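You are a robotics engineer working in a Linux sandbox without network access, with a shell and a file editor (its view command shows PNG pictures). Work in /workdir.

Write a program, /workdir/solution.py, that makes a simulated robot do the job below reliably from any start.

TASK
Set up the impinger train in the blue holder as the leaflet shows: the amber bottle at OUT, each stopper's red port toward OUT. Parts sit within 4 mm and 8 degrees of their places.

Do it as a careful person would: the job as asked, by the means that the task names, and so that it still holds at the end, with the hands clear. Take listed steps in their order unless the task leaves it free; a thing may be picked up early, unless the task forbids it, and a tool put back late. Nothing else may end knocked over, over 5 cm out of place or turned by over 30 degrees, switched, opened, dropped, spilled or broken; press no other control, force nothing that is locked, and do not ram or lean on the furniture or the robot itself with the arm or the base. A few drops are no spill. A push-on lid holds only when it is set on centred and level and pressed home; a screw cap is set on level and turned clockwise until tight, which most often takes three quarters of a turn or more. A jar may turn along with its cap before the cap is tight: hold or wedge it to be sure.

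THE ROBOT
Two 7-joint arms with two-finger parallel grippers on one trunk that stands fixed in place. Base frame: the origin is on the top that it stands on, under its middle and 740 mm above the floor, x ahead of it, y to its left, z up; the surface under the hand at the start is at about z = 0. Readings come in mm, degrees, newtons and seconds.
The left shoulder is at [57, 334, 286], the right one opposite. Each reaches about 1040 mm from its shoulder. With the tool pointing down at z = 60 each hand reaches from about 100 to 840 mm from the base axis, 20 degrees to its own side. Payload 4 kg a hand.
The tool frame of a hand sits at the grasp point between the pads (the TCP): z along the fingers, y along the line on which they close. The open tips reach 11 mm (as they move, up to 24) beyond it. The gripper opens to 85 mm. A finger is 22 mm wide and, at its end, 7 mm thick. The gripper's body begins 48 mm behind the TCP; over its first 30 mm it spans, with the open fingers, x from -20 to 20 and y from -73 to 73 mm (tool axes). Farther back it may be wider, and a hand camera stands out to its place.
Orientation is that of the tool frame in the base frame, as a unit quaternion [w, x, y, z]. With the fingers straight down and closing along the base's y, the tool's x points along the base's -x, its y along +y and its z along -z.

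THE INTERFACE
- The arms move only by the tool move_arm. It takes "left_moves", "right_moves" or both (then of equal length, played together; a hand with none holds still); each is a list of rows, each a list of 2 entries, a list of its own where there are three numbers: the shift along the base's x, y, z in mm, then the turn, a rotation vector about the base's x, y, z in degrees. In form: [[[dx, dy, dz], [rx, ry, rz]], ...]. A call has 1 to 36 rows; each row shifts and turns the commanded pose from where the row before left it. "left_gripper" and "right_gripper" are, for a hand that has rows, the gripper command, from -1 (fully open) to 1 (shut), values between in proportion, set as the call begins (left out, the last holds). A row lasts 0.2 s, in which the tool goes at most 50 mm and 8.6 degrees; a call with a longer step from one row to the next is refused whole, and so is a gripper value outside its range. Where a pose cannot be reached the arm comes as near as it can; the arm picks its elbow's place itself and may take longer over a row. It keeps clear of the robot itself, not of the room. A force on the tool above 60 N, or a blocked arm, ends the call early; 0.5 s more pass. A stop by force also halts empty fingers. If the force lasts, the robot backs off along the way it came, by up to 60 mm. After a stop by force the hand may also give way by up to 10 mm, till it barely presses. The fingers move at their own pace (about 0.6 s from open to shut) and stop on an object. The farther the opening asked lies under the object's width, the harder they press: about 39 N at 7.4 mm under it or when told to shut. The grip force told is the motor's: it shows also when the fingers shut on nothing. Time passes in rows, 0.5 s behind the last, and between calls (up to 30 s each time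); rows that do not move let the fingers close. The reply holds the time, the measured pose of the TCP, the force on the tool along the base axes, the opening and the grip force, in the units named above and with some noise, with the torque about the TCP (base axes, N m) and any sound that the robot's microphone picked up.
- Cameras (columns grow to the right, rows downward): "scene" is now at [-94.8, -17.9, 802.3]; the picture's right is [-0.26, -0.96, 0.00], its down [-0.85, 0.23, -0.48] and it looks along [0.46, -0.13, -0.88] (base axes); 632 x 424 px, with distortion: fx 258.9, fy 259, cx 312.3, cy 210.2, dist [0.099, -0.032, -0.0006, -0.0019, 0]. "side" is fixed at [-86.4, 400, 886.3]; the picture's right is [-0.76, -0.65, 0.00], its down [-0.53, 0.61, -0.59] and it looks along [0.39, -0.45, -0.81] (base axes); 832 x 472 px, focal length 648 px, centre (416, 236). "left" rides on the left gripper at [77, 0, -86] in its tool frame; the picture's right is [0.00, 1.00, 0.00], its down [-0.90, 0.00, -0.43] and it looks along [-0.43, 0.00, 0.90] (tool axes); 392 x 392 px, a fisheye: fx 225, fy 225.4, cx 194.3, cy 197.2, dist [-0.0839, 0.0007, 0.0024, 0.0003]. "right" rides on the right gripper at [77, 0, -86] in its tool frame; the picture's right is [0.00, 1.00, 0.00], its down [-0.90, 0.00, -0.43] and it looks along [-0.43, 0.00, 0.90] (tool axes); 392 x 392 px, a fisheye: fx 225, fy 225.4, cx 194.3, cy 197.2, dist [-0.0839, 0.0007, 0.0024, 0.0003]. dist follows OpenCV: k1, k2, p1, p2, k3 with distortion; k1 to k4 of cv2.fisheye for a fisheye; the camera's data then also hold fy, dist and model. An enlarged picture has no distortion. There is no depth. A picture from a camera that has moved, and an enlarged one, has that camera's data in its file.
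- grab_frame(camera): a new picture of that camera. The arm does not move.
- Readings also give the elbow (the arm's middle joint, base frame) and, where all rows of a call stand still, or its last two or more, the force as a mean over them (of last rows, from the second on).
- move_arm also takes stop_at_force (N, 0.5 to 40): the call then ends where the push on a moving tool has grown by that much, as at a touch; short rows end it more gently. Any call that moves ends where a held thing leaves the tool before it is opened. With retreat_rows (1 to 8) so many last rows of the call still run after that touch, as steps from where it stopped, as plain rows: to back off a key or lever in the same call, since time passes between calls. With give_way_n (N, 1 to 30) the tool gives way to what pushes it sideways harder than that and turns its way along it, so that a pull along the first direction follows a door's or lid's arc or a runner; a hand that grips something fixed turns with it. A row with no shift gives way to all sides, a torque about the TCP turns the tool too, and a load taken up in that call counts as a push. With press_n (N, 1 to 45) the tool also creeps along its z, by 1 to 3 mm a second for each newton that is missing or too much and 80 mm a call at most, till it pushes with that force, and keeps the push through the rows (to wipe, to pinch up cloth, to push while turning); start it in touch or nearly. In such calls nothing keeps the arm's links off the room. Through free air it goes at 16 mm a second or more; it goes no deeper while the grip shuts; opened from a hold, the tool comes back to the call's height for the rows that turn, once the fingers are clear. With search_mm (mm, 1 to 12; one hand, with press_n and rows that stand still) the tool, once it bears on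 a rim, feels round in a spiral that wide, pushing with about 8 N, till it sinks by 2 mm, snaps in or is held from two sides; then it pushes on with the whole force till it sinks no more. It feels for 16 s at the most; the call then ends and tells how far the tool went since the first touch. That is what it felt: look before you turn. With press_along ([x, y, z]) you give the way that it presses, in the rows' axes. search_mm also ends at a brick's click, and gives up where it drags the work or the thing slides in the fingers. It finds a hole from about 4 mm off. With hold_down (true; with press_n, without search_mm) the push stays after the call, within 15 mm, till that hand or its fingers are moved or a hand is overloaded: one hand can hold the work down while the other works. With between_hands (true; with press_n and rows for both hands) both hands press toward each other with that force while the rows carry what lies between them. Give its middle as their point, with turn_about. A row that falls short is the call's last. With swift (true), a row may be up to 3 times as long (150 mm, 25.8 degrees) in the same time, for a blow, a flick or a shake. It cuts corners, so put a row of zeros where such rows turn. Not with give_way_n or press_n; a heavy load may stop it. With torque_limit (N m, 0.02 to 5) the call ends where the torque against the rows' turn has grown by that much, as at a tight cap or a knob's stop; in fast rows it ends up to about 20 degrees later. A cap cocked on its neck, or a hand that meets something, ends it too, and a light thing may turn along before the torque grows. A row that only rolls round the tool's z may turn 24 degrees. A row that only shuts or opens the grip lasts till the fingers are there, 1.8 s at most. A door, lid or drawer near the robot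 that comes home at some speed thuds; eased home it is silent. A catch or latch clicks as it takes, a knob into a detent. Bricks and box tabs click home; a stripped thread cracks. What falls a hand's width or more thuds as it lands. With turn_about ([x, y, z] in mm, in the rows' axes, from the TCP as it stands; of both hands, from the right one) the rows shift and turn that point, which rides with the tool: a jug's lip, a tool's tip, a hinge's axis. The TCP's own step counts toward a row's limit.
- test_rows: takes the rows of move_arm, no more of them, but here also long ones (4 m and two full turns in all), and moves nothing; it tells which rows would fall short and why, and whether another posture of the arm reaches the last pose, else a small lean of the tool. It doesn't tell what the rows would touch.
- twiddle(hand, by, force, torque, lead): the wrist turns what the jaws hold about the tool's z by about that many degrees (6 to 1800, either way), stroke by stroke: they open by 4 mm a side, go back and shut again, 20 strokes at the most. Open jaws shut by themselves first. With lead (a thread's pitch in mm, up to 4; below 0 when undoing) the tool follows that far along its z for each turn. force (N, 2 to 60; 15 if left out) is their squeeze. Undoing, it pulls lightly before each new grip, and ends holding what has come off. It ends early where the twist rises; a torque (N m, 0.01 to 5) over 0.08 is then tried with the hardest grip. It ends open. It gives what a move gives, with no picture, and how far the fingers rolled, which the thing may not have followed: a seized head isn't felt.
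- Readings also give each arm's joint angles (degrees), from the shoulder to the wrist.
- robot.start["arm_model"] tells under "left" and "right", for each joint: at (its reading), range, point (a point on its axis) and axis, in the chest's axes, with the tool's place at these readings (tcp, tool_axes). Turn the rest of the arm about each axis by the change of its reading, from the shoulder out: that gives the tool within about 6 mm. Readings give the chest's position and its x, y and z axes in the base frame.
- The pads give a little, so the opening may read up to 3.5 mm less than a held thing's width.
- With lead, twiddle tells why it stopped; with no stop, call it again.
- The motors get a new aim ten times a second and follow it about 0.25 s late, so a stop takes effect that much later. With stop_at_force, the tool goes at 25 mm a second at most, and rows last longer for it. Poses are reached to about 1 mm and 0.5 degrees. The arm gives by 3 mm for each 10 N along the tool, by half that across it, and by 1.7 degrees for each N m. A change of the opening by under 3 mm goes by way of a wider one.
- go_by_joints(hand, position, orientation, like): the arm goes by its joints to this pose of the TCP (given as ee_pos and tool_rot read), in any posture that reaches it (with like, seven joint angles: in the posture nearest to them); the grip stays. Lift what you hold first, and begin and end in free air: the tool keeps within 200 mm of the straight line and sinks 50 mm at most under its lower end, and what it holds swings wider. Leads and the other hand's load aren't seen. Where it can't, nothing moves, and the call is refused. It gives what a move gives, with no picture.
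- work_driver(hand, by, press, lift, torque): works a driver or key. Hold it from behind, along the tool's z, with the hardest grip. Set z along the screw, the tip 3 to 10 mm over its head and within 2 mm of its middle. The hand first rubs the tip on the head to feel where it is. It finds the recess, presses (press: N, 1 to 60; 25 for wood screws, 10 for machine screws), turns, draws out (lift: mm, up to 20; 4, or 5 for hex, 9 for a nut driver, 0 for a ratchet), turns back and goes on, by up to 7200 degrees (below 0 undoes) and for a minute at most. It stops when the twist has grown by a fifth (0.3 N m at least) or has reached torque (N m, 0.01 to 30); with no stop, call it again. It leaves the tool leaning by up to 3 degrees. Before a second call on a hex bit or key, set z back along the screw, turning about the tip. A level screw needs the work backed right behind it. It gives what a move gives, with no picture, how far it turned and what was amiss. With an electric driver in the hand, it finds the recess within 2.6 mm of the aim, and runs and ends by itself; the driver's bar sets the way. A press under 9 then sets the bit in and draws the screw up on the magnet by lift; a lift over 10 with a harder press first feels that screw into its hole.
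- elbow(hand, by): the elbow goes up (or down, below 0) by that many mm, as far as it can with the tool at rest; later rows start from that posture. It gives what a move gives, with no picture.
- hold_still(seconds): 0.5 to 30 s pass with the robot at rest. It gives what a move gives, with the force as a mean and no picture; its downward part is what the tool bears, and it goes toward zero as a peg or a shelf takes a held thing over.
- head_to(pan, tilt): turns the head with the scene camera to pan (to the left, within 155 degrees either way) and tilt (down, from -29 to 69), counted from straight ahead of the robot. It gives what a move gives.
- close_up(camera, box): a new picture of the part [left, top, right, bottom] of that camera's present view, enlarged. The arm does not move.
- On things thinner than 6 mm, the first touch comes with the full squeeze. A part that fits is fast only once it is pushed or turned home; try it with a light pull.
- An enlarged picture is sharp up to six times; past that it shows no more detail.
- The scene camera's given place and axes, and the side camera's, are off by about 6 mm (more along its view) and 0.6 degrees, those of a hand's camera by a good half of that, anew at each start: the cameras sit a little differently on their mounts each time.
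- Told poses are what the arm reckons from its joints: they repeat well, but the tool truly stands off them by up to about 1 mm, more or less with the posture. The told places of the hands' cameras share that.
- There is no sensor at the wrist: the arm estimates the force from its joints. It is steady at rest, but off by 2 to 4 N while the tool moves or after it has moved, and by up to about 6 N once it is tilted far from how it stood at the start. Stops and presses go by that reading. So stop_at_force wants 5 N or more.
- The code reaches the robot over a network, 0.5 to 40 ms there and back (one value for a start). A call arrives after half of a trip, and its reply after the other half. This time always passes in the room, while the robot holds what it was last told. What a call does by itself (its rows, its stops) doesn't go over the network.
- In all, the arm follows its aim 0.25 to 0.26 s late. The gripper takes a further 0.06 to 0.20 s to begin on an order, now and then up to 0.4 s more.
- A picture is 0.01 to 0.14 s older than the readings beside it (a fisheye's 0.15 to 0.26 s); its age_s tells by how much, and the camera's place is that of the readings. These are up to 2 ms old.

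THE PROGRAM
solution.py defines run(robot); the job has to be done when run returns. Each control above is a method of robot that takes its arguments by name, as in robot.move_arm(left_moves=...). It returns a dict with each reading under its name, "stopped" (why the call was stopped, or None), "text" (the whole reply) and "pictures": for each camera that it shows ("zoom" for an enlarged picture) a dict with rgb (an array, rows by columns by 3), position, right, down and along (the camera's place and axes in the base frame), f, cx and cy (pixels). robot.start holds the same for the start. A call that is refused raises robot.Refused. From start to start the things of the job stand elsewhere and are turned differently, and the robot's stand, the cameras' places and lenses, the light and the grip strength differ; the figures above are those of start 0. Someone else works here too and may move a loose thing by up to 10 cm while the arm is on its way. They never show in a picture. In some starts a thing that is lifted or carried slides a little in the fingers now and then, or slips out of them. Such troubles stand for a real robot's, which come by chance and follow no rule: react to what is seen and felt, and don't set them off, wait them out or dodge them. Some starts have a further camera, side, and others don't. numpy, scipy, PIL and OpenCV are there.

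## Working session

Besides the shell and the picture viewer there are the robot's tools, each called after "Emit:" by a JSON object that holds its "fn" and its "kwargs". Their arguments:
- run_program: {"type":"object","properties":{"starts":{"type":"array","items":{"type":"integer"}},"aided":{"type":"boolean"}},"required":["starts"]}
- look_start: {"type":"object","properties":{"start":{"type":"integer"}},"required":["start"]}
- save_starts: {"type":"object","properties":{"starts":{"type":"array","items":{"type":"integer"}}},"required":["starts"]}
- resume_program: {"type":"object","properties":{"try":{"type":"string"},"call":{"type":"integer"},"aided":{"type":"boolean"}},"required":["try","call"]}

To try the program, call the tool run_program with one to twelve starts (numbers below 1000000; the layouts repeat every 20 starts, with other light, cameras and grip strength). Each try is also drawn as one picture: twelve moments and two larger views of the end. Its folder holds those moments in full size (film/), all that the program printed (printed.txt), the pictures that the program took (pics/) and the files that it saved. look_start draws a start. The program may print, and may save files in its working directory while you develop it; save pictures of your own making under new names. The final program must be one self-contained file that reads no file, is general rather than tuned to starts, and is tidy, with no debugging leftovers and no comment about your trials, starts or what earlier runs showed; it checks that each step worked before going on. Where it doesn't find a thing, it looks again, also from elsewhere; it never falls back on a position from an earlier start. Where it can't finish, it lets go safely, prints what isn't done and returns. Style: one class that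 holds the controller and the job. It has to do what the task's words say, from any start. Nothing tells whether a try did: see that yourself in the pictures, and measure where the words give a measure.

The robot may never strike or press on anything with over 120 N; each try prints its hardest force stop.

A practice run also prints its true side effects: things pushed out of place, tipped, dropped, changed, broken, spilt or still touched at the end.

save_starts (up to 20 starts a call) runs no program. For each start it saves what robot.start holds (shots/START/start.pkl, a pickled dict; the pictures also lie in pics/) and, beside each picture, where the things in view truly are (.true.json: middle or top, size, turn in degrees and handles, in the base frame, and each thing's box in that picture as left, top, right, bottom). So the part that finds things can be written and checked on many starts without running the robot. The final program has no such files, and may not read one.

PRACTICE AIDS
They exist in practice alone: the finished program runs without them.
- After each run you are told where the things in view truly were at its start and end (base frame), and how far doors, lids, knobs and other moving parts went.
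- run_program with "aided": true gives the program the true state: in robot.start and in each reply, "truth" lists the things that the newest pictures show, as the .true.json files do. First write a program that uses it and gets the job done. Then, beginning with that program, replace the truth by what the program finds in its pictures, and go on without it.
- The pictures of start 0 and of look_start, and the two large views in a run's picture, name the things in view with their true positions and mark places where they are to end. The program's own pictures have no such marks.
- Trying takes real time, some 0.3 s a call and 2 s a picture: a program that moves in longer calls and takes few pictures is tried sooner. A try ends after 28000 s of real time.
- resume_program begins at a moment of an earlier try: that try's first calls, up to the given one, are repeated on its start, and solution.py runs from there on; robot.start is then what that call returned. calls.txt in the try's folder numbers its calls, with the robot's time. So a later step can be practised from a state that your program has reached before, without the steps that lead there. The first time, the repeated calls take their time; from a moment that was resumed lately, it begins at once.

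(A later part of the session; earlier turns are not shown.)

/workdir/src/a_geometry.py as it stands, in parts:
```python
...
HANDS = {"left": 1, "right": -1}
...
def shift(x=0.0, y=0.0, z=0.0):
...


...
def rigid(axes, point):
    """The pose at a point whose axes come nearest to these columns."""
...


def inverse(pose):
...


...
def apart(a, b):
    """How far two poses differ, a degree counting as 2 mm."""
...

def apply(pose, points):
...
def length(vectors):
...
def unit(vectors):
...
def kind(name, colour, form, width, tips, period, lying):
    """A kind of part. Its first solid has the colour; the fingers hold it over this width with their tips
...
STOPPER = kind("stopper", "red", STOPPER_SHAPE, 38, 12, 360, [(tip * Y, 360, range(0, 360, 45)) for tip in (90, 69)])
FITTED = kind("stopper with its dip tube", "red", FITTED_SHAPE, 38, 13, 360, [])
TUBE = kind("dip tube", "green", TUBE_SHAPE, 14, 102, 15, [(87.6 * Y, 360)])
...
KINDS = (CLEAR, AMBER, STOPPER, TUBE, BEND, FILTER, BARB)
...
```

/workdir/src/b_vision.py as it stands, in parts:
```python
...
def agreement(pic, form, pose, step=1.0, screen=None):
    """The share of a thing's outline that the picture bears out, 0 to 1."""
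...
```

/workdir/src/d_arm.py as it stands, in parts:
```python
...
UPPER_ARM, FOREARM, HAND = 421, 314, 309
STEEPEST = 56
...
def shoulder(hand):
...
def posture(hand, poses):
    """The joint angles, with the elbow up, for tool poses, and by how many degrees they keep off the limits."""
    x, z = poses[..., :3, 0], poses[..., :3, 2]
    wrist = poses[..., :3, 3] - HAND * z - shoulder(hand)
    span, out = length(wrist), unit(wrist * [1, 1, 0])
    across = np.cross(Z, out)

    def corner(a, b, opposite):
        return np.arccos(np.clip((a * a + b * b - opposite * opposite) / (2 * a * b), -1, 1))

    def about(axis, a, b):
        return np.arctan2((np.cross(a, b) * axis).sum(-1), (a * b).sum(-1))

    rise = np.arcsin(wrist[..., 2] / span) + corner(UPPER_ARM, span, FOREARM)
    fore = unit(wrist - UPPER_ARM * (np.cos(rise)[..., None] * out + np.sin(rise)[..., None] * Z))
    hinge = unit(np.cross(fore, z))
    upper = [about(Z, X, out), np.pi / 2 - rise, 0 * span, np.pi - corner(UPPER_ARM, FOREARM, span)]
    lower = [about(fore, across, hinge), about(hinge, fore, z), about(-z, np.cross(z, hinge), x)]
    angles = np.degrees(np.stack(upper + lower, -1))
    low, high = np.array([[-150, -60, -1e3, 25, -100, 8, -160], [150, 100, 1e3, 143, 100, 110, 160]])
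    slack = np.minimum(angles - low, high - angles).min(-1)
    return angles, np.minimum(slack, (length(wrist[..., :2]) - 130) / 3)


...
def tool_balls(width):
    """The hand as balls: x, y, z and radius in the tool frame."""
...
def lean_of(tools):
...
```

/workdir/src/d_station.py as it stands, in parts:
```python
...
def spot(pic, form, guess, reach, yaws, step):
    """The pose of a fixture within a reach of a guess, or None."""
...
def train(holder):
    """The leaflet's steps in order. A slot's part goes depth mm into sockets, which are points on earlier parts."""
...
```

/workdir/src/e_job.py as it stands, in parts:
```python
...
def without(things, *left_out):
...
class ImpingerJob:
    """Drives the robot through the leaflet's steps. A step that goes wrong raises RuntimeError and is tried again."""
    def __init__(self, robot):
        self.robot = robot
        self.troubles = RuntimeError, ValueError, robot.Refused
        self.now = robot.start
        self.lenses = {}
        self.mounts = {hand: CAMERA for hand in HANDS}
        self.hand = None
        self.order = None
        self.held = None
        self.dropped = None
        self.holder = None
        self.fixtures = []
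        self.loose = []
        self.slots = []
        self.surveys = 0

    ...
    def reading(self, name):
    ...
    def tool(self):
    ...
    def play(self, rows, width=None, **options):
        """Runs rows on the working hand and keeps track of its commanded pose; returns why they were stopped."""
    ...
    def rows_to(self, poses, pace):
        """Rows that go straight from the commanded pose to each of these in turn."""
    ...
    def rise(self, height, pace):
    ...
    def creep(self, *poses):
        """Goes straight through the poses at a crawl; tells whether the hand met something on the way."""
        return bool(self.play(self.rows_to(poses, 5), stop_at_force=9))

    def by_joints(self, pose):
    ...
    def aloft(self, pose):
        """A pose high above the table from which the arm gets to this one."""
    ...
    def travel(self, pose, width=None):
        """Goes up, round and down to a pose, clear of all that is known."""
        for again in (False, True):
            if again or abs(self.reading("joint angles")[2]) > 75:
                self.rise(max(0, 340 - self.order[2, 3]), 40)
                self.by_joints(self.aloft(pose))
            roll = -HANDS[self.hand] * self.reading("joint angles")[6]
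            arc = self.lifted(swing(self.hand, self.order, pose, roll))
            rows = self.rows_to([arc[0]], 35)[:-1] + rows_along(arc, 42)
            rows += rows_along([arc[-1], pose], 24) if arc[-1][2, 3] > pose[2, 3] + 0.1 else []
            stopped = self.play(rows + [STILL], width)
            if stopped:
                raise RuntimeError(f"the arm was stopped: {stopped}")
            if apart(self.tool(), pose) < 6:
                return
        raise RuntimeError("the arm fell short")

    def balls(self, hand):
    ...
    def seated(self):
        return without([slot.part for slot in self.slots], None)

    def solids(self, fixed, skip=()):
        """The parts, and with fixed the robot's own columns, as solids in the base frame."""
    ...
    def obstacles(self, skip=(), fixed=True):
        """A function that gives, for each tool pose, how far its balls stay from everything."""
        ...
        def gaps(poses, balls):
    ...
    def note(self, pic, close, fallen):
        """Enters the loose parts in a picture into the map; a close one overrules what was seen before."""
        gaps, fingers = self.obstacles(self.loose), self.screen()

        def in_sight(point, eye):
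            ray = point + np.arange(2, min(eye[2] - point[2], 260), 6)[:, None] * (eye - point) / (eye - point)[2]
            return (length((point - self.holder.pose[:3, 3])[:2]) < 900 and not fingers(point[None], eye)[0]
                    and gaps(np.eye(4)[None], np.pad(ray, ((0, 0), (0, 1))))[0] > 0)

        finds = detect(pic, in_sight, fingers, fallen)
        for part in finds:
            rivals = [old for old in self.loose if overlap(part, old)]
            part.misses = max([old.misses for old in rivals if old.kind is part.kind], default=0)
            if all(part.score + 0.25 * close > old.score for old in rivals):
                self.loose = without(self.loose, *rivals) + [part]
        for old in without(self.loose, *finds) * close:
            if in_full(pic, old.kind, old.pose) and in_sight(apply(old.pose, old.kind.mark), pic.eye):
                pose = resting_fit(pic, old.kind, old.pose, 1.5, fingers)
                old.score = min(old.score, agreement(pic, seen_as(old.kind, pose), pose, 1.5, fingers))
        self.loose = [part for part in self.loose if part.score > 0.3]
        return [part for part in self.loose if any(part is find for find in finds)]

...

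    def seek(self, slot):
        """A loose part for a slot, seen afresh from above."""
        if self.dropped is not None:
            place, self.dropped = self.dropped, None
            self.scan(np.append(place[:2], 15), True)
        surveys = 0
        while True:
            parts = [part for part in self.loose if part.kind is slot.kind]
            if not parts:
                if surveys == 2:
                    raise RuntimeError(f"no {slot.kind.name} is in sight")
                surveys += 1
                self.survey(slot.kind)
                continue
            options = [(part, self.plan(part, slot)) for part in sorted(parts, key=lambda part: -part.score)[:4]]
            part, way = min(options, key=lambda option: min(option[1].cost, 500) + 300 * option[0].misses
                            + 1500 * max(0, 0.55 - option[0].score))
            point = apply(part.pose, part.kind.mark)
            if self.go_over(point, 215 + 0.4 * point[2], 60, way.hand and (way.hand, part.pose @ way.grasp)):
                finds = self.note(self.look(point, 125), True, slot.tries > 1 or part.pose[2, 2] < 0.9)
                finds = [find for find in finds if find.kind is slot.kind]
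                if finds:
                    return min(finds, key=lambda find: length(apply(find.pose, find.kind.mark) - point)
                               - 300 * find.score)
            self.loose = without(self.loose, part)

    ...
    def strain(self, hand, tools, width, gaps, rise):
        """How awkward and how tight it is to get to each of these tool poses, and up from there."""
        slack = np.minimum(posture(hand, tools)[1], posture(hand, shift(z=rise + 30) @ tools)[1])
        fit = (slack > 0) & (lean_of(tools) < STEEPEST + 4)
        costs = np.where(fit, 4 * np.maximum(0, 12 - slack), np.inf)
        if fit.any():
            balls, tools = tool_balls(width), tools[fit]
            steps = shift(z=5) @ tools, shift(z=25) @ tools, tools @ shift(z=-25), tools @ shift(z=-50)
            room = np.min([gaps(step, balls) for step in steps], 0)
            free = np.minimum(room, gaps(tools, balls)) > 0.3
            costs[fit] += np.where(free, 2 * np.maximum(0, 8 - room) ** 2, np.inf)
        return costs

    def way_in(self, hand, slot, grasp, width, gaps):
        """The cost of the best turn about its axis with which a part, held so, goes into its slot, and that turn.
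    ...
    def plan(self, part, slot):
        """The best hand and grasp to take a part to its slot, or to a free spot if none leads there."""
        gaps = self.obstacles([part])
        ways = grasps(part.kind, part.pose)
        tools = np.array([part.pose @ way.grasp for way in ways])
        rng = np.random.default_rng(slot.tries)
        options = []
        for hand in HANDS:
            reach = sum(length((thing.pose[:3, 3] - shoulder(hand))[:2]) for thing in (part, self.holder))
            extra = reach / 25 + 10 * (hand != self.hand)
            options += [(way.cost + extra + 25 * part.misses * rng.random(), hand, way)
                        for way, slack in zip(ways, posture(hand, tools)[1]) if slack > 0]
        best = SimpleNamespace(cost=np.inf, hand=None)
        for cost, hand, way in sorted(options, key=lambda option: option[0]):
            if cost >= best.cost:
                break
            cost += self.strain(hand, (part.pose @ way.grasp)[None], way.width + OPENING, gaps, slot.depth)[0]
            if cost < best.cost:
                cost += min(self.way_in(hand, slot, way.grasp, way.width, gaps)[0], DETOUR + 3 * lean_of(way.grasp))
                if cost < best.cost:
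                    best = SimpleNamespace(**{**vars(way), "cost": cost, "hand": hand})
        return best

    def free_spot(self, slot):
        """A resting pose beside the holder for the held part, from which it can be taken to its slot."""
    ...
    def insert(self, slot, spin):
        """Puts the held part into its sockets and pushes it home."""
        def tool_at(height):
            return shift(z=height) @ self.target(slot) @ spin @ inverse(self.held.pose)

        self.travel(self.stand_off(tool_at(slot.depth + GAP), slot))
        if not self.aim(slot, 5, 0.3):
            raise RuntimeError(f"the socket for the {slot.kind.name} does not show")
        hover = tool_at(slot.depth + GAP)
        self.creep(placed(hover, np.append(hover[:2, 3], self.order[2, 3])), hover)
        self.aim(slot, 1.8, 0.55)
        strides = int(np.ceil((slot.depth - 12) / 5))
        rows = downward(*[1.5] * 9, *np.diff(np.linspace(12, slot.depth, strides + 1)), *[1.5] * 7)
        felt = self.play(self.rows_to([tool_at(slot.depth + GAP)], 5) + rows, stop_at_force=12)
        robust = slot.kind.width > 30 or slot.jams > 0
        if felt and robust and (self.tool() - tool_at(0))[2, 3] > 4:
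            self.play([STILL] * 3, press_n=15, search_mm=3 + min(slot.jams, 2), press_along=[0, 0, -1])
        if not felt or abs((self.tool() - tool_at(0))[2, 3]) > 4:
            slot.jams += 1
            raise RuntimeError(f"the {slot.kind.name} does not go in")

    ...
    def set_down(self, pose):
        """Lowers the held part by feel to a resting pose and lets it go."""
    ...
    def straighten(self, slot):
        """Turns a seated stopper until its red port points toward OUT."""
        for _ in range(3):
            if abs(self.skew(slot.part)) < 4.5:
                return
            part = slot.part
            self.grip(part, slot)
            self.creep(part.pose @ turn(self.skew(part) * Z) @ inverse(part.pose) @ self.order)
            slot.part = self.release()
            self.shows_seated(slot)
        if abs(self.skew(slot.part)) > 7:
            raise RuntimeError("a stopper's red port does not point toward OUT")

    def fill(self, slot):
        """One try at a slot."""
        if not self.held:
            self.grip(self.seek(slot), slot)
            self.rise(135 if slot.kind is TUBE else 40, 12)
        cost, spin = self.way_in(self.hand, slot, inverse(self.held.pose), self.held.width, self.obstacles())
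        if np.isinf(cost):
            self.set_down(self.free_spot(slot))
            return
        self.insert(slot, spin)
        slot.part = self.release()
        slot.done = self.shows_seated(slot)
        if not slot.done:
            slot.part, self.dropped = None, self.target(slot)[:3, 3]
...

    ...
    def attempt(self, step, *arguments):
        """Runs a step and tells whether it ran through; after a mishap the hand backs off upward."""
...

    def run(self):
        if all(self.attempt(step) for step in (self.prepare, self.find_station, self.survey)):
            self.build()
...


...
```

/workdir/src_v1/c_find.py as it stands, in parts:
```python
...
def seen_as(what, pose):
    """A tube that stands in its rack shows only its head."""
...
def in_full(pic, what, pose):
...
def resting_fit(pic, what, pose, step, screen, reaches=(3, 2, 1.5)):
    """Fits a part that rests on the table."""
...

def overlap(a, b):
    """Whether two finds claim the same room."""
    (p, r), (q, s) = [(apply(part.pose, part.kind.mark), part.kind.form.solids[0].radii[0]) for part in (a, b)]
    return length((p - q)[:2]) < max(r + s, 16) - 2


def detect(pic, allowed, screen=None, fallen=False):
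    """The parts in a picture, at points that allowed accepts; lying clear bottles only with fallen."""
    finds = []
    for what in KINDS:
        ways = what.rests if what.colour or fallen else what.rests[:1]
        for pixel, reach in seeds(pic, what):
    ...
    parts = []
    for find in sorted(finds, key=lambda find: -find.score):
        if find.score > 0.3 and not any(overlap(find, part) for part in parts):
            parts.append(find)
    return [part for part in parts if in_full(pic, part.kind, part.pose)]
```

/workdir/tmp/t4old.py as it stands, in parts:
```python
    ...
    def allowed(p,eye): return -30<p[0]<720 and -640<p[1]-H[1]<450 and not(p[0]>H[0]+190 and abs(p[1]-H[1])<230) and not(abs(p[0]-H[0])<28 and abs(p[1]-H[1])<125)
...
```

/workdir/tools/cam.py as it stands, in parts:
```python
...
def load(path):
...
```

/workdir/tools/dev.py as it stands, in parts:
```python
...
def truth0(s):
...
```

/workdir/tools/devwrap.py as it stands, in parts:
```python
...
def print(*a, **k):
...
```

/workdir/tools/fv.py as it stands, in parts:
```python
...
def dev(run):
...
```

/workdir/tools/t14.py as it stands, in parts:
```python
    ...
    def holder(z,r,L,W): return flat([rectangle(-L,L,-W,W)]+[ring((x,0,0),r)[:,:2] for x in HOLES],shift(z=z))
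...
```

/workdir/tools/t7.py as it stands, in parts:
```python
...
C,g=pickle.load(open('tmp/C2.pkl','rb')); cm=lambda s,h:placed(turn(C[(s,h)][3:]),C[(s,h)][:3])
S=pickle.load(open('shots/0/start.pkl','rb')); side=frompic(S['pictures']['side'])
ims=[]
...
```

```bash
cd /workdir && cat > tools/t17.py <<'E'
exec(open('tools/fv.py').read().split("if __name__")[0])
# clearance of my ball model from the other arm's column at stalls
for run in ('008_start5','008_start6'):
  for n,c,k,r in dev(run)['calls']:
    if c=='move_arm' and 'out of reach' in r['text'] and 'would meet' in r['text']:
        h='left' if 'left_moves' in k else 'right'; o='right' if h=='left' else 'left'
        T=rigid(Rotation.from_quat(np.roll(r[h+'_tool_rot'],-1)).as_matrix(),r[h+'_ee_pos']); b=tool_balls(round(r[h+'_width'])); P=apply(T,b[:,:3])
        for who in (o,h):
            d=length((P-shoulder(who))[:,:2])-b[:,3]; i=d.argmin()
            if d[i]<150: print(run,n,h,'other' if who==o else 'own',T[:3,3],'lean',round(lean_of(T)),'d',d[i].round(),'at z',P[i,2].round(),'ball',b[i], 'body' if "robot's body" in r['text'] else 'arm', np.array(r[h+'_joint angles']).round())
E
python3 tools/t17.py | cut -c1-230
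python3 - <<'E'
exec(open('/workdir/tools/dev.py').read())
R=[]
for s in range(20):
    tr=truth0(s); tub=[t['centre'] for t in tr if t['name']=='dip tube']; H=np.mean(tub,0)[:2]-[30,370]
    P=np.array([t['centre'][:2] for t in tr if any(n in t['name'] for n in ('clear','amber','stopper','bend','filter','barb'))]); R.append(P-H)
    near=[(t['name'][:7],t['centre'][:2]) for t in tr if min(length(np.array(t['centre'][:2])-shoulder(h)[:2]) for h in HANDS)<170]
    print(s,H.round(),len(P),'lying',[(t['name'],t['centre'][:2]) for t in tr if t['tilt']>30],'near base',near)
R=np.vstack(R); print(R.min(0),R.max(0))
E
```

```text
008_start5 340 left other [ 177.4 -297.8  244.8] lean 1 d 54.0 at z 413.0 ball [  52.   22. -168.   31.] arm [ 76.  51. -12.  38.   9.  91.  22.]
008_start5 343 left other [ 152.2 -285.5  220.4] lean 8 d 69.0 at z 359.0 ball [   0.    0. -140.   48.] arm [ 78.  51.  -0.  44.  -7.  89. -66.]
008_start5 346 left other [ 155.5 -285.3  268.1] lean 7 d 66.0 at z 336.0 ball [  0.   42.5 -68.   21. ] arm [ 77.  50.  -2.  36.  -5.  97. -56.]
008_start5 351 left other [ 178.2 -297.7  243.3] lean 1 d 58.0 at z 412.0 ball [  52.   22. -168.   31.] arm [79. 51.  1. 38. -2. 91. 25.]
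008_start5 354 left other [ 153.2 -285.8  219.8] lean 7 d 70.0 at z 359.0 ball [   0.    0. -140.   48.] arm [ 78.  51.  -1.  44.  -6.  88. -66.]
008_start5 368 left other [ 160.5 -335.4   65.3] lean 24 d 74.0 at z 194.0 ball [   0.    0. -140.   48.] body [ 74.  50.  -6.  81. -11.  27. -57.]
008_start5 370 left other [ 160.6 -335.4   65.6] lean 24 d 74.0 at z 194.0 ball [   0.    0. -140.   48.] body [ 74.  50.  -6.  81. -11.  27. -57.]
008_start5 373 left other [ 160.7 -335.4  130.3] lean 24 d 74.0 at z 259.0 ball [   0.    0. -140.   48.] arm [ 74.  45.  -5.  79. -10.  35. -58.]
008_start5 374 left other [ 160.8 -335.4  129.8] lean 24 d 74.0 at z 258.0 ball [   0.    0. -140.   48.] arm [ 74.  45.  -5.  79. -10.  35. -58.]
008_start5 375 left other [ 160.8 -335.4  129.9] lean 24 d 74.0 at z 258.0 ball [   0.    0. -140.   48.] arm [ 74.  45.  -5.  79. -10.  35. -58.]
008_start5 392 left other [ 159.6 -349.7  166.8] lean 10 d 77.0 at z 305.0 ball [   0.    0. -140.   48.] arm [ 77.  70.  -7.  12.  -3. 102. -68.]
008_start5 393 left other [ 159.8 -349.7  166.3] lean 10 d 78.0 at z 304.0 ball [   0.    0. -140.   48.] arm [ 77.  70.  -7.  12.  -3. 102. -68.]
008_start5 407 left other [ 143.5 -259.4  262.6] lean 6 d 62.0 at z 328.0 ball [  0.  42. -68.  21.] arm [ 80.  46.   0.  45.  -4.  93. -66.]
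008_start5 409 left other [ 143.4 -262.1  265. ] lean 6 d 62.0 at z 331.0 ball [  0.  42. -68.  21.] arm [ 80.  47.   0.  43.  -4.  94. -66.]
008_start5 412 left other [ 143.9 -259.   262.7] lean 6 d 63.0 at z 329.0 ball [  0.  42. -68.  21.] arm [ 79.  46.  -1.  45.  -4.  93. -67.]
008_start5 414 left other [ 143.7 -261.9  265. ] lean 6 d 62.0 at z 331.0 ball [  0.  42. -68.  21.] arm [ 79.  47.  -1.  44.  -4.  94. -67.]
008_start5 417 left other [ 143.2 -258.1  263.1] lean 6 d 63.0 at z 329.0 ball [  0.  42. -68.  21.] arm [ 80.  46.   0.  45.  -4.  93. -66.]
008_start6 304 left other [ 161.1 -335.5  159.6] lean 16 d 63.0 at z 234.0 ball [  0. -42. -68.  21.] arm [  71.   59.  -10.   39.   -7.   82. -140.]
008_start6 305 left other [ 161.1 -335.6  159.8] lean 16 d 63.0 at z 234.0 ball [  0. -42. -68.  21.] arm [  71.   59.  -10.   39.   -7.   82. -140.]
008_start6 355 left other [ 169.9 -326.4  193.3] lean 15 d 78.0 at z 267.0 ball [  0. -42. -68.  21.] arm [  78.   59.   15.   34.  -27.   92. -124.]
008_start6 356 left other [ 170.  -326.4  194.5] lean 15 d 78.0 at z 268.0 ball [  0. -42. -68.  21.] arm [  78.   59.   15.   34.  -27.   92. -124.]
008_start6 358 left other [ 150.  -290.4  227.1] lean 14 d 73.0 at z 301.0 ball [  0. -42. -68.  21.] arm [  75.   50.    0.   46.  -14.   86. -135.]
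008_start6 360 left other [ 150.3 -294.1  250.9] lean 14 d 70.0 at z 325.0 ball [  0. -42. -68.  21.] arm [  75.   50.    0.   41.  -14.   91. -136.]
008_start6 361 left other [ 150.  -294.   285.5] lean 14 d 70.0 at z 360.0 ball [  0. -42. -68.  21.] arm [  75.   50.    0.   34.  -14.   98. -137.]
008_start6 363 left other [ 150.1 -290.   227. ] lean 14 d 73.0 at z 301.0 ball [  0. -42. -68.  21.] arm [  75.   49.    0.   47.  -14.   86. -135.]
008_start6 365 left other [ 150.8 -294.2  249.5] lean 13 d 70.0 at z 324.0 ball [  0. -42. -68.  21.] arm [  75.   50.    1.   42.  -14.   90. -136.]
008_start6 366 left other [ 150.2 -294.4  285.9] lean 13 d 70.0 at z 360.0 ball [  0. -42. -68.  21.] arm [  75.   50.    1.   34.  -14.   97. -138.]
008_start6 368 left other [ 149.1 -291.   225.5] lean 14 d 72.0 at z 299.0 ball [  0. -42. -68.  21.] arm [  74.   49.   -1.   48.  -13.   85. -135.]
0 [ 315. -110.] 12 lying [] near base []
1 [ 315. -310.] 12 lying [] near base []
2 [315.  90.] 12 lying [] near base [('glass b', [192.0, -346.0])]
3 [ 315. -410.] 12 lying [] near base [('clear i', [157.0, -355.0])]
4 [315.  90.] 12 lying [] near base [('clear i', [152.0, 348.0]), ('glass b', [129.0, -195.0])]
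5 [ 315. -210.] 12 lying [('glass bend', [253.0, -270.0])] near base [('impinge', [117.0, -440.0]), ('glass b', [158.0, -351.0])]
6 [ 315. -110.] 12 lying [] near base [('clear i', [119.0, 171.0]), ('glass b', [159.0, -335.0])]
7 [ 315. -110.] 12 lying [] near base [('clear i', [148.0, 260.0]), ('glass b', [152.0, -395.0])]
8 [265.  40.] 12 lying [] near base [('clear i', [163.0, 323.0]), ('glass b', [192.0, -341.0]), ('inlet f', [183.0, -271.0])]
9 [315.  90.] 12 lying [] near base [('clear i', [115.0, 218.0]), ('impinge', [141.0, -219.0])]
10 [ 315. -110.] 12 lying [] near base []
11 [315. -10.] 12 lying [] near base [('glass b', [149.0, -202.0])]
12 [315.  90.] 12 lying [] near base [('clear i', [174.0, 218.0]), ('clear i', [115.0, 263.0])]
13 [ 315. -110.] 12 lying [] near base [('impinge', [171.0, -219.0])]
14 [265. -60.] 12 lying [] near base [('glass b', [177.0, -380.0])]
15 [315. -10.] 12 lying [] near base [('clear i', [47.0, 207.0]), ('glass b', [157.0, -333.0])]
16 [ 315. -110.] 12 lying [] near base [('impinge', [200.0, -253.0])]
17 [315. -60.] 12 lying [] near base [('impinge', [193.0, -383.0])]
18 [265. -60.] 12 lying [] near base [('impinge', [25.0, -249.0])]
19 [315. -10.] 12 lying [('inlet filter', [414.0, -179.0])] near base [('clear i', [125.0, 174.0]), ('impinge', [160.0, -321.0]), ('impinge', [199.0, -255.0])]
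[-268. -466.] [283. 370.]
```

```bash
cd /workdir && python3 tools/slides.py 008_start0 008_start2 008_start3 008_start5 008_start6 008_start7 008_start19 008_start20 2>&1 | cut -c1-200 | head -40; grep -h "left the fingers" -B2 -A8 runs/008_*/log.txt | cut -c1-200 | head -40; cat tools/pushes.py
```

```text
008_start0 11 carries
008_start2 16 carries
    clear impinger bottle LOST call 83 at [241.  302.  127.3] stopped in row 6 (right hand): the held thing left the tool; the commanded pose is now the measured one
    impinger stopper call 192 rows 22 slide [-2.71  0.81 -0.58] tilt 0->3 grip 33.9
008_start3 16 carries
    impinger stopper call 182 rows 19 slide [-2.54 -0.16 -0.4 ] tilt 0->2 grip 42.9
    glass bend call 267 rows 14 slide [-1.6  -2.17 -1.01] tilt 1->9 grip 30.5
    glass bend call 286 rows 28 slide [1.14 0.42 0.1 ] tilt 1->10 grip 31.8
008_start5 14 carries
    dip tube call 258 rows 36 slide [-1.99  0.06 -0.39] tilt 0->0 grip 31.1
008_start6 15 carries
008_start7 12 carries
008_start19 16 carries
008_start20 12 carries
    clear impinger bottle call 65 rows 6 slide [-0.55 -0.63 21.3 ] tilt 0->1 grip 32.1
82 t188 r move 4 [0 0 0] {'right_gripper': 0.36} -> [240.9 302.   87.4] F [ 0.1  0.5 -0.8] w 35.7 34.2  
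83 t190 r move 6 [ 0.  0. 40.]  -> [241.  302.  127.3] F [-0.7 -0.5  1.9] w 29.9 0.1 stopped in row 6 (right hand): the held thing left the tool; the commanded pose is now the measured one stopped in 
  !! the clear bottle left the fingers
84 t192 r move 3 [0 0 0] {'right_gripper': 0.11} -> [241.  302.  127.2] F [-0.5 -0.2  2.3] w 38.1 0.1  
85 t195 r move 12 [  0.   0. 130.]  -> [241.3 302.  256.6] F [-0.3  2.1 -0.2] w 38.1 0.0  
== 1 fill clear bottle try 2 real 402 cpu 48
86 t202 r move 31 [  58.9 -922.   162.9]  -> [ 300.2 -619.8  419.9] F [-0.8 -0.3 -0.6] w 38.1 0.0  
87 t204 l move 12 [ -78.9 -314.1 -107.2] {'left_gripper': -1.0} -> [220.7 305.2 311.8] F [0.6 2.  0.3] w 85.3 0.0  
   note #88 amber(321,325):92 inlet(244,184):67 clear(238,301):65 clear(223,390):65 clear_L(354,433):33
89 t228 l move 4 [ -3.3  -1.2 -54.9] {'left_gripper': -0.41} -> [217.3 303.9 257.2] F [-0.5  1.   0.6] w 59.8 0.0  
   note #90 amber(322,326):91 clear(223,390):71 inlet(245,185):70 clear(238,301):68
exec(open('tools/dev.py').read())
from collections import defaultdict
KEY={'clear bottle':'clear','amber bottle':'amber','dip tube':'dip','glass bend':'bend','inlet filter':'filter','hose barb':'barb','fitted':'stopper','head':'dip'}
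def err(f,calls):
    key=KEY.get(f['name'],f['name']); c=apply(f['pose'],[0,0,{'clear':50,'amber':50,'dip':58,'filter':23,'barb':23}.get(key,20)])
    T=[t for t in calls[f['n'][-1]][3].get('truth',[]) if key in t['name']]
    if not T: return np.full(3,np.nan)
    e=min((c-t['centre'] for t in T),key=length); return e if length(e)<8 else np.full(3,np.nan)
if __name__=='__main__':
  S=defaultdict(list)
  for run in sorted(glob.glob(f'runs/{sys.argv[1]}_*')):
    D=pickle.load(open(run+'/dev.pkl','rb')); calls={c[0]:c for c in D['calls']}
    first={}
    for f in D['fits']:
        if f['name']=='note': continue
        k=(f['step'],f['who'],f['name']); i=first[k]=first.get(k,-1)+1
        if 'try 1' in f['step'] and '*' not in f['who']:
            e=err(f,calls); cam=f['tool'][:3,0]; e2=[e@unit(cam*[1,1,0]),e@np.cross(Z,unit(cam*[1,1,0])),e[2]]
            S[(f['who'],f['name'],min(i,3))].append([f['score'],*e2])
  for k in sorted(S):
    a=np.array(S[k]); print(f'{k[0][:10]:10} {k[1][:8]:8} {k[2]} n{len(a):3} s {np.percentile(a[:,0],[0,10,50]).round(2)} err {np.nanmean(a[:,1:],0).round(1)} sd {np.nanstd(a[:,1:],0).round(1)}')
```

```bash
cd /workdir && cat tools/slides.py; python3 tools/slides.py $(cd runs; ls -d 004_* 005_* 006_* 007_*) 2>&1 | cut -c1-200 | head -60
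```

```text
exec(open('tools/dev.py').read())
def toolof(r,h):
    p=shift(*r[h+'_ee_pos']); p[:3,:3]=Rotation.from_quat(np.roll(r[h+'_tool_rot'],-1)).as_matrix(); return p
for run in sys.argv[1:]:
    D=pickle.load(open(f'runs/{run}/dev.pkl','rb')); cur=None; ncar=0; out=[]
    for n,c,k,r in D['calls']:
        if c!='move_arm' or 'truth' not in r: continue
        h='left' if 'left_moves' in k else 'right'; T=toolof(r,h)
        if r[h+'_grip_force']<8 or r[h+'_width']<3:
            if cur and cur['free'] and h+'_gripper' not in k: out.append(f"{cur['name']} LOST call {n} at {T[:3,3]} {r['stopped']}")
            cur=None; continue
        near=[t for t in r['truth'] if length(np.array(t['centre'])-T[:3,3])<85 and abs(apply(inverse(T),t['centre'])[1])<9 and (not cur or t['name']==cur['name'])]
        if not near: continue
        t=min(near,key=lambda t:length(np.array(t['centre'])-T[:3,3]-(0 if not cur else T[:3,:3]@cur['p']))); p=apply(inverse(T),t['centre'])
        if cur is None: cur=dict(name=t['name'],p=p,tilt=t['tilt'],free=True,T=T); ncar+=1; continue
        if 'stop_at_force' in k or 'press_n' in k: cur['free']=False
        dt=angle_between(T[:3,2],cur['T'][:3,2])
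        if cur['free'] and (length(p-cur['p'])>1.9 or abs(t['tilt']-cur['tilt'])>2+dt): out.append(f"{t['name']} call {n} rows {len(k[h+'_moves'])} slide {p-cur['p']} tilt {cur['tilt']}->{t['tilt']} grip {r[h+'_grip_force']}")
        cur.update(p=p,tilt=t['tilt'],T=T)
    print(run,ncar,'carries'); [print('   ',o) for o in out]
Traceback (most recent call last):
  File "/workdir/tools/slides.py", line 5, in <module>
    D=pickle.load(open(f'runs/{run}/dev.pkl','rb')); cur=None; ncar=0; out=[]
                  ~~~~^^^^^^^^^^^^^^^^^^^^^^^^^^^^
FileNotFoundError: [Errno 2] No such file or directory: 'runs/004_start0/dev.pkl'
```

```bash
cd /workdir && python3 tools/slides.py $(cd runs; ls -d 005_* 006_* 007_*) 2>&1 | cut -c1-200 | head -60; cat tools/t4.py | head -40
```

```text
Traceback (most recent call last):
  File "/workdir/tools/slides.py", line 5, in <module>
    D=pickle.load(open(f'runs/{run}/dev.pkl','rb')); cur=None; ncar=0; out=[]
                  ~~~~^^^^^^^^^^^^^^^^^^^^^^^^^^^^
FileNotFoundError: [Errno 2] No such file or directory: 'runs/005_start0/dev.pkl'
exec(open('tools/dev.py').read())
C,g=pickle.load(open('tmp/C2.pkl','rb')); cm=lambda s,h:placed(turn(C[(s,h)][3:]),C[(s,h)][:3])
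NM={'clear bottle':'clear','amber bottle':'amber','stopper':'stopper','dip tube':'dip','glass bend':'bend','inlet filter':'filter','hose barb':'barb'}
ims=[]
for s in map(int,sys.argv[1:]):
    T=pickle.load(open(f'runs/006_start{s}/tags.pkl','rb')); tr=truth0(s)
    for t in T:
        for q in t[3].get('truth',[]):
            if not any(length(np.subtract(q['centre'],u['centre']))<5 for u in tr): tr.append(q)
    H=np.mean([t['centre'] for t in tr if t['name']=='dip tube'],0)[:2]-[30,370]
    def allowed(p,eye): return -30<p[0]<720 and -640<p[1]-H[1]<450 and not(p[0]>H[0]+190 and abs(p[1]-H[1])<230) and not(abs(p[0]-H[0])<28 and abs(p[1]-H[1])<125)
    got={i:[] for i in range(len(tr))}; fp=[]; t0=time.time(); n=0
    for t in T:
        if t[0]=='survey':
            pic=frompic(t[2],cm(s,t[1])); P=detect(pic,allowed); n+=1
            for p in P:
                c=apply(p.pose,[0,0,{'clear':50,'amber':50,'dip':58}.get(NM[p.kind.name],20)])
                m=[i for i,u in enumerate(tr) if NM[p.kind.name] in u['name'] and length(c-u['centre'])<9]
                if m: got[m[0]].append(round(p.score*100))
                else: fp.append(f"{NM[p.kind.name]}{'' if p.pose[2,2]>.9 else '_L'}({c[0]:.0f},{c[1]:.0f}):{p.score*100:.0f}")
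            ims.append(drawfit(pic,[(p.kind.form,p.pose) for p in P],1,2.5))
    print(s,round((time.time()-t0)/n,1),'s/pic',' '.join(f"{tr[i]['name'].replace('impinger ','')[:5]}{v}" for i,v in sorted(got.items(),key=lambda a:tr[a[0]]['name']))); print('    other:',' '.join(sorted(fp)))
mont('tmp/a.png',ims[:15],5)
```

```bash
cd /workdir && rm -rf src_v2 && cp -r src src_v2 && python3 - <<'E'
import re
def sub(f,a,b,n=1):
    s=open(f).read(); assert s.count(a)>=1,(f,a); assert n!=1 or s.count(a)==1,(f,a,s.count(a)); open(f,'w').write(s.replace(a,b))
D='src/d_arm.py'; E='src/e_job.py'; C='src/c_find.py'
sub(D,'''    """The joint angles, with the elbow up, for tool poses, and by how many degrees they keep off the limits."""''',
'''    """The joint angles, with the elbow up, for tool poses, and how far they keep off the limits and the robot."""''')
sub(D,'''    slack = np.minimum(angles - low, high - angles).min(-1)
    return angles, np.minimum(slack, (length(wrist[..., :2]) - 130) / 3)
''','''    spine = poses[..., None, :3, 3] - z[..., None, :] * np.array([[75], [140], [220], [HAND]])
    columns = np.min([length((spine - column)[..., :2]) for column in (0, *map(shoulder, HANDS))], 0)
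    room = (columns - np.where(spine[..., 2] > 170, 130, 116)).min(-1)
    return angles, np.minimum(np.minimum(angles - low, high - angles).min(-1), room / 2)
''')
sub(C,'''def detect(pic, allowed, screen=None, fallen=False):
    """The parts in a picture, at points that allowed accepts; lying clear bottles only with fallen."""
    finds = []
    for what in KINDS:
''','''def detect(pic, kinds, allowed, screen, fallen):
    """The parts of these kinds in a picture, at points that allowed accepts; lying clear bottles only with fallen."""
    finds = []
    for what in kinds:
''')
sub(E,'''        return bool(self.play(self.rows_to(poses, 5), stop_at_force=9))
''','''        if self.play(self.rows_to(poses, 5), stop_at_force=9):
            return True
        self.confirm(poses[-1])
        return False

    def confirm(self, pose):
        """Gives up the step, and shuns this pose from now on, unless the hand has got there."""
        if apart(self.tool(), pose) > 6:
            self.shunned[self.hand].append(pose)
            raise RuntimeError("the arm fell short")

    def climb(self):
        """Goes up to where the arm can swing freely, edging toward the middle of its reach if it has to."""
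        for edge in (0, 20, 40, 60, 80):
            height = 340 - self.order[2, 3]
            if height < 15:
                return
            inward = unit((self.aloft(self.order) - self.order)[:3, 3] * [1, 1, 0])
            self.play(self.rows_to([shift(*edge * inward + height * Z) @ self.order], 30))
        raise RuntimeError("the arm cannot get up")
''')
sub(E,'''                self.rise(max(0, 340 - self.order[2, 3]), 40)
''','''                self.climb()
''')
sub(E,'''            if apart(self.tool(), pose) < 6:
                return
        raise RuntimeError("the arm fell short")
''','''            if apart(self.tool(), pose) < 6:
                break
        self.confirm(pose)
''')
sub(E,'''        self.hand = None
''','''        self.shunned = {hand: [] for hand in HANDS}
        self.hand = None
''')
sub(E,'''        slack = np.minimum(posture(hand, tools)[1], posture(hand, shift(z=rise + 30) @ tools)[1])
        fit = (slack > 0) & (lean_of(tools) < STEEPEST + 4)
        costs = np.where(fit, 4 * np.maximum(0, 12 - slack), np.inf)
        if fit.any():
            balls, tools = tool_balls(width), tools[fit]
            steps = shift(z=5) @ tools, shift(z=25) @ tools, tools @ shift(z=-25), tools @ shift(z=-50)
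            room = np.min([gaps(step, balls) for step in steps], 0)
            free = np.minimum(room, gaps(tools, balls)) > 0.3
            costs[fit] += np.where(free, 2 * np.maximum(0, 8 - room) ** 2, np.inf)
        return costs
''','''        top = max(rise + 30, 200 - tools[:, 2, 3].min())
        slack = posture(hand, np.array([tools, shift(z=top / 2) @ tools, shift(z=top) @ tools]))[1].min(0)
        fit = (slack > 0) & (lean_of(tools) < STEEPEST + 4)
        costs = np.where(fit, 4 * np.maximum(0, 12 - slack), np.inf)
        for pose in self.shunned[hand]:
            costs += 150 * (length((tools - pose)[:, :3, 3]) < 70) * (tools[:, :3, 2] @ pose[:3, 2] > 0.97)
        if fit.any():
            tools = tools[fit]
            steps = tools, shift(z=5) @ tools, shift(z=25) @ tools, tools @ shift(z=-25), tools @ shift(z=-50)
            room = gaps(np.vstack(steps), tool_balls(width)).reshape(len(steps), -1)
            costs[fit] += np.where(room.min(0) > 0.3, 2 * np.maximum(0, 8 - room[1:].min(0)) ** 2, np.inf)
        return costs
''')
sub(E,'''        finds = detect(pic, in_sight, fingers, fallen)
        for part in finds:
            rivals = [old for old in self.loose if overlap(part, old)]
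            part.misses = max([old.misses for old in rivals if old.kind is part.kind], default=0)
            if all(part.score + 0.25 * close > old.score for old in rivals):
                self.loose = without(self.loose, *rivals) + [part]
        for old in without(self.loose, *finds) * close:
            if in_full(pic, old.kind, old.pose) and in_sight(apply(old.pose, old.kind.mark), pic.eye):
                pose = resting_fit(pic, old.kind, old.pose, 1.5, fingers)
                old.score = min(old.score, agreement(pic, seen_as(old.kind, pose), pose, 1.5, fingers))
        self.loose = [part for part in self.loose if part.score > 0.3]
''','''        for old in self.loose * close:
            if in_full(pic, old.kind, old.pose) and in_sight(apply(old.pose, old.kind.mark), pic.eye):
                pose = resting_fit(pic, old.kind, old.pose, 1.5, fingers)
                old.score = min(old.score, agreement(pic, seen_as(old.kind, pose), pose, 1.5, fingers))
        finds = detect(pic, self.wanted(), in_sight, fingers, fallen)
        for part in finds:
            rivals = [old for old in self.loose if overlap(part, old)]
            part.misses = max([old.misses for old in rivals if old.kind is part.kind], default=0)
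            if all(part.score + 0.25 * (close and old.kind is part.kind) > old.score for old in rivals):
                self.loose = without(self.loose, *rivals) + [part]
        self.loose = [part for part in self.loose if part.score > 0.3]
''')
E
grep -n "fallen\|\.scan(\|self.loose" src/e_job.py
```

```text
41:        self.loose = []
293:        parts = without(self.loose + self.seated(), *skip)
368:    def note(self, pic, close, fallen):
370:        gaps, fingers = self.obstacles(self.loose), self.screen()
377:        for old in self.loose * close:
381:        finds = detect(pic, self.wanted(), in_sight, fingers, fallen)
383:            rivals = [old for old in self.loose if overlap(part, old)]
386:                self.loose = without(self.loose, *rivals) + [part]
387:        self.loose = [part for part in self.loose if part.score > 0.3]
388:        return [part for part in self.loose if any(part is find for find in finds)]
406:            if any(part.kind is wanted and part.score > 0.45 for part in self.scan(cell, again)):
408:        tubes = np.array([part.pose[:3, 3] for part in self.loose if part.kind is TUBE and part.pose[2, 2] > 0.9])
418:            self.scan(np.append(place[:2], 15), True)
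421:            parts = [part for part in self.loose if part.kind is slot.kind]
438:            self.loose = without(self.loose, part)
546:        self.loose = without(self.loose, part)
635:        self.loose.append(self.release())
```

```bash
cd /workdir && python3 - <<'E'
def sub(f,a,b,n=1):
    s=open(f).read(); assert s.count(a)>=1,(f,a); assert n!=1 or s.count(a)==1,(f,a,s.count(a)); open(f,'w').write(s.replace(a,b))
D='src/d_arm.py'; E='src/e_job.py'; C='src/c_find.py'
sub(C,'''        if find.score > 0.3 and not any(overlap(find, part) for part in parts):
            parts.append(find)
''','''        if find.score > 0.3 and allowed(mark_of(find), pic.eye) and not any(overlap(find, part) for part in parts):
            parts.append(find)
''')
sub(C,'''def overlap(a, b):
    """Whether two finds claim the same room."""
    (p, r), (q, s) = [(apply(part.pose, part.kind.mark), part.kind.form.solids[0].radii[0]) for part in (a, b)]
    return length((p - q)[:2]) < max(r + s, 16) - 2
''','''def mark_of(part):
    return apply(part.pose, part.kind.mark)


def overlap(a, b):
    """Whether two finds claim the same room."""
    radii = sum(part.kind.form.solids[0].radii[0] for part in (a, b))
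    return length((mark_of(a) - mark_of(b))[:2]) < max(radii, 16) - 2
''')
s=open(E).read()
for w in ('part','old','find','slot.part'): s=s.replace(f'apply({w}.pose, {w}.kind.mark)',f'mark_of({w})')
open(E,'w').write(s)
sub(E,'''        finds = detect(pic, self.wanted(), in_sight, fingers, fallen)
''','''        settled = without(KINDS, *[slot.kind for slot in self.slots if not slot.done])
        finds = detect(pic, without(KINDS, *settled), in_sight, fingers, fallen)
''')
sub(E,'''        self.loose = [part for part in self.loose if part.score > 0.3]
''','''        self.loose = [part for part in self.loose if part.score > 0.3 + 0.3 * any(part.kind is k for k in settled)]
''')
sub(E,'''        parts = without(self.loose + self.seated(), *skip)
''','''        parts = without([part for part in self.loose if part.score > 0.42] + self.seated(), *skip)
''')
sub(E,'''self.holder.pose[:3, 3])[:2]) < 900 and''','''self.holder.pose[:3, 3])[:2]) < 700 and''')
sub(E,'''            options = [(part, self.plan(part, slot)) for part in sorted(parts, key=lambda part: -part.score)[:4]]
            part, way = min(options, key=lambda option: min(option[1].cost, 500) + 300 * option[0].misses
                            + 1500 * max(0, 0.55 - option[0].score))
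''','''            options = [(part, self.plan(part, slot)) for part in sorted(parts, key=self.doubt)[:4]]
            part, way = min(options, key=lambda option: min(option[1].cost, 500) + self.doubt(option[0]))
''')
sub(E,'''    def seek(self, slot):
''','''    def doubt(self, part):
        """A cost for trusting a find that is faint, far from the holder or has been missed before."""
        away = length((part.pose - self.holder.pose)[:2, 3])
        return 1500 * max(0, 0.55 - part.score) + 5 * max(0, away - 480) + 300 * part.misses

    def seek(self, slot):
''')
sub(E,'''                    return min(finds, key=lambda find: length(mark_of(find) - point)
                               - 300 * find.score)
''','''                    return min(finds, key=lambda find: length(mark_of(find) - point) - 300 * find.score)
''')
sub(E,'''strides + 1)), *[1.5] * 7)''','''strides + 1)), *[1.5] * 12)''')
sub(E,'''        robust = slot.kind.width > 30 or slot.jams > 0
''','''        felt = felt or self.reading("ft_force")[2] > 6
        robust = slot.kind.width > 30 or slot.jams > 0
''')
sub(E,'''        if not felt or abs((self.tool() - tool_at(0))[2, 3]) > 4:
''','''        if not felt or not -6.5 < (self.tool() - tool_at(0))[2, 3] < 4:
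''')
sub(E,'''        if np.isinf(cost):
            self.set_down(self.free_spot(slot))
''','''        if np.isinf(cost) or (slot.jams == 3 and slot.kind is not TUBE):
            self.set_down(self.free_spot(slot))
            slot.jams += slot.jams == 3
''')
sub(E,'''        for _ in range(3):
            if self.held:
                self.attempt(self.set_down, self.held.origin)
''','''        for back in (True, False, True, False):
            if self.held:
                self.attempt(self.put_away, back)
''')
sub(E,'''    def run(self):
''','''    def put_away(self, back):
        """Puts the held part back where it was, or else on a free spot."""
        slot = next(slot for slot in self.slots if slot.kind is self.held.kind)
        self.set_down(self.held.origin if back else self.free_spot(slot))

    def run(self):
''')
E
cat > tools/t18.py <<'E'
# offline planning from a recorded map
exec(open('tools/fv.py').read().split("if __name__")[0])
KN['stopper with its dip tube']=FITTED
def mock(run,n):
    f=[f for f in dev(run)['fits'] if f['name']=='note' and f['n'][0]==n][0]
    st=pickle.load(open('shots/0/start.pkl','rb')); j=ImpingerJob(SimpleNamespace(start=st,Refused=KeyError))
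    j.fixtures=[SimpleNamespace(kind=globals()[a],pose=p) for a,p in f['fixtures']]; j.holder=j.fixtures[0]; j.slots=train(j.holder); j.hand=f['hand']
    j.loose=[SimpleNamespace(kind=KN[a],pose=p,score=s,misses=0) for a,p,s in f['loose'] if a!='clear bottle']
    parts=list(f['parts'])
    for s in j.slots:
        if s.kind is TUBE: s.done=True; continue
        if parts and (KN[parts[0][0]] is s.kind or (s.kind is STOPPER and KN[parts[0][0]] is FITTED)):
            a,p=parts.pop(0); s.part=SimpleNamespace(kind=KN[a],pose=p); s.done=True
    return j
def report(j,part,slot):
    t0=time.time(); w=j.plan(part,slot)
    if not w.hand: print(part.kind.name,part.pose[:3,3],'NONE',round(time.time()-t0,1)); return
    j.hand=w.hand; c,sp=j.way_in(w.hand,slot,w.grasp,w.width,j.obstacles([part])); T=part.pose@w.grasp
    print(part.kind.name,part.pose[:3,3],'up',part.pose[:3,2],w.hand,round(w.cost),'w',w.width,'tool z',T[:3,2],'lean',lean_of(T).round(),lean_of(w.grasp).round(),'slack',posture(w.hand,T)[1].round(),'way in',c,round(time.time()-t0,1),'s')
    if not np.isfinite(c):
        old=j.loose; j.loose=without(j.loose,part); j.held=SimpleNamespace(kind=part.kind,pose=inverse(w.grasp),point=w.point,width=w.width,origin=part.pose); t0=time.time()
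        p=j.free_spot(slot); j.held=None; print('   free spot',round(time.time()-t0,1),'s'); report(j,SimpleNamespace(kind=part.kind,pose=p,misses=0),slot); j.loose=old
if __name__=='__main__':
  for run,n in (('008_start3',332),('008_start5',359),('008_start19',385)):
    j=mock(run,n); slot=next(s for s in j.slots if not s.done); print(run,slot.kind.name)
    for part in j.loose:
        if part.kind is slot.kind: report(j,part,slot)
E
python3 tools/t18.py
```

```text
008_start3 hose barb
hose barb [ 469.34 -623.54    7.  ] up [0.97 0.24 0.  ] right 815 w 16 tool z [-0.33 -0.08 -0.94] lean 20.0 70.0 slack 13.0 way in inf 0.0 s
   free spot 1.0 s
hose barb [ 215.16 -714.85    7.  ] up [-0.72 -0.7   0.  ] right 211 w 16 tool z [ 0.43  0.42 -0.8 ] lean 37.0 53.0 slack 8.0 way in 5.691261864825349 0.1 s
008_start5 glass bend
glass bend [ 157.89 -350.12   -0.  ] up [-0.  0.  1.] right 154 w 12 tool z [-0.49  0.1  -0.87] lean 30.0 30.0 slack 2.0 way in 16.83959651538368 0.1 s
glass bend [ 247.3  -287.97    3.42] up [0.36 0.93 0.08] left 951 w 12 tool z [ 0.16 -0.07 -0.98] lean 10.0 85.0 slack 23.0 way in inf 0.1 s
   free spot 1.1 s
glass bend [194.2  104.98   3.42] up [ 0.16 -0.98  0.08] left 796 w 52 tool z [-0.1   0.64 -0.76] lean 41.0 45.0 slack 43.0 way in inf 0.1 s
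   free spot 0.9 s
glass bend [ 424.98 -288.18    0.  ] up [-0. -0.  1.] right 44 w 12 tool z [ 0.  0. -1.] lean 0.0 0.0 slack 16.0 way in 7.74799741900237 0.0 s
008_start19 inlet filter
inlet filter [344.84 300.87  11.4 ] NONE 0.0
inlet filter [ 391.47 -179.78   11.4 ] up [1.   0.01 0.  ] right 815 w 22.5 tool z [-0.34 -0.47 -0.81] lean 36.0 70.0 slack 25.0 way in inf 0.1 s
   free spot 2.1 s
inlet filter [424.49 -62.05  11.4 ] up [ 0.01 -1.   -0.  ] right 181 w 22.5 tool z [-0.16  0.8  -0.58] lean 54.0 37.0 slack 12.0 way in 5.740875156965078 0.1 s
```

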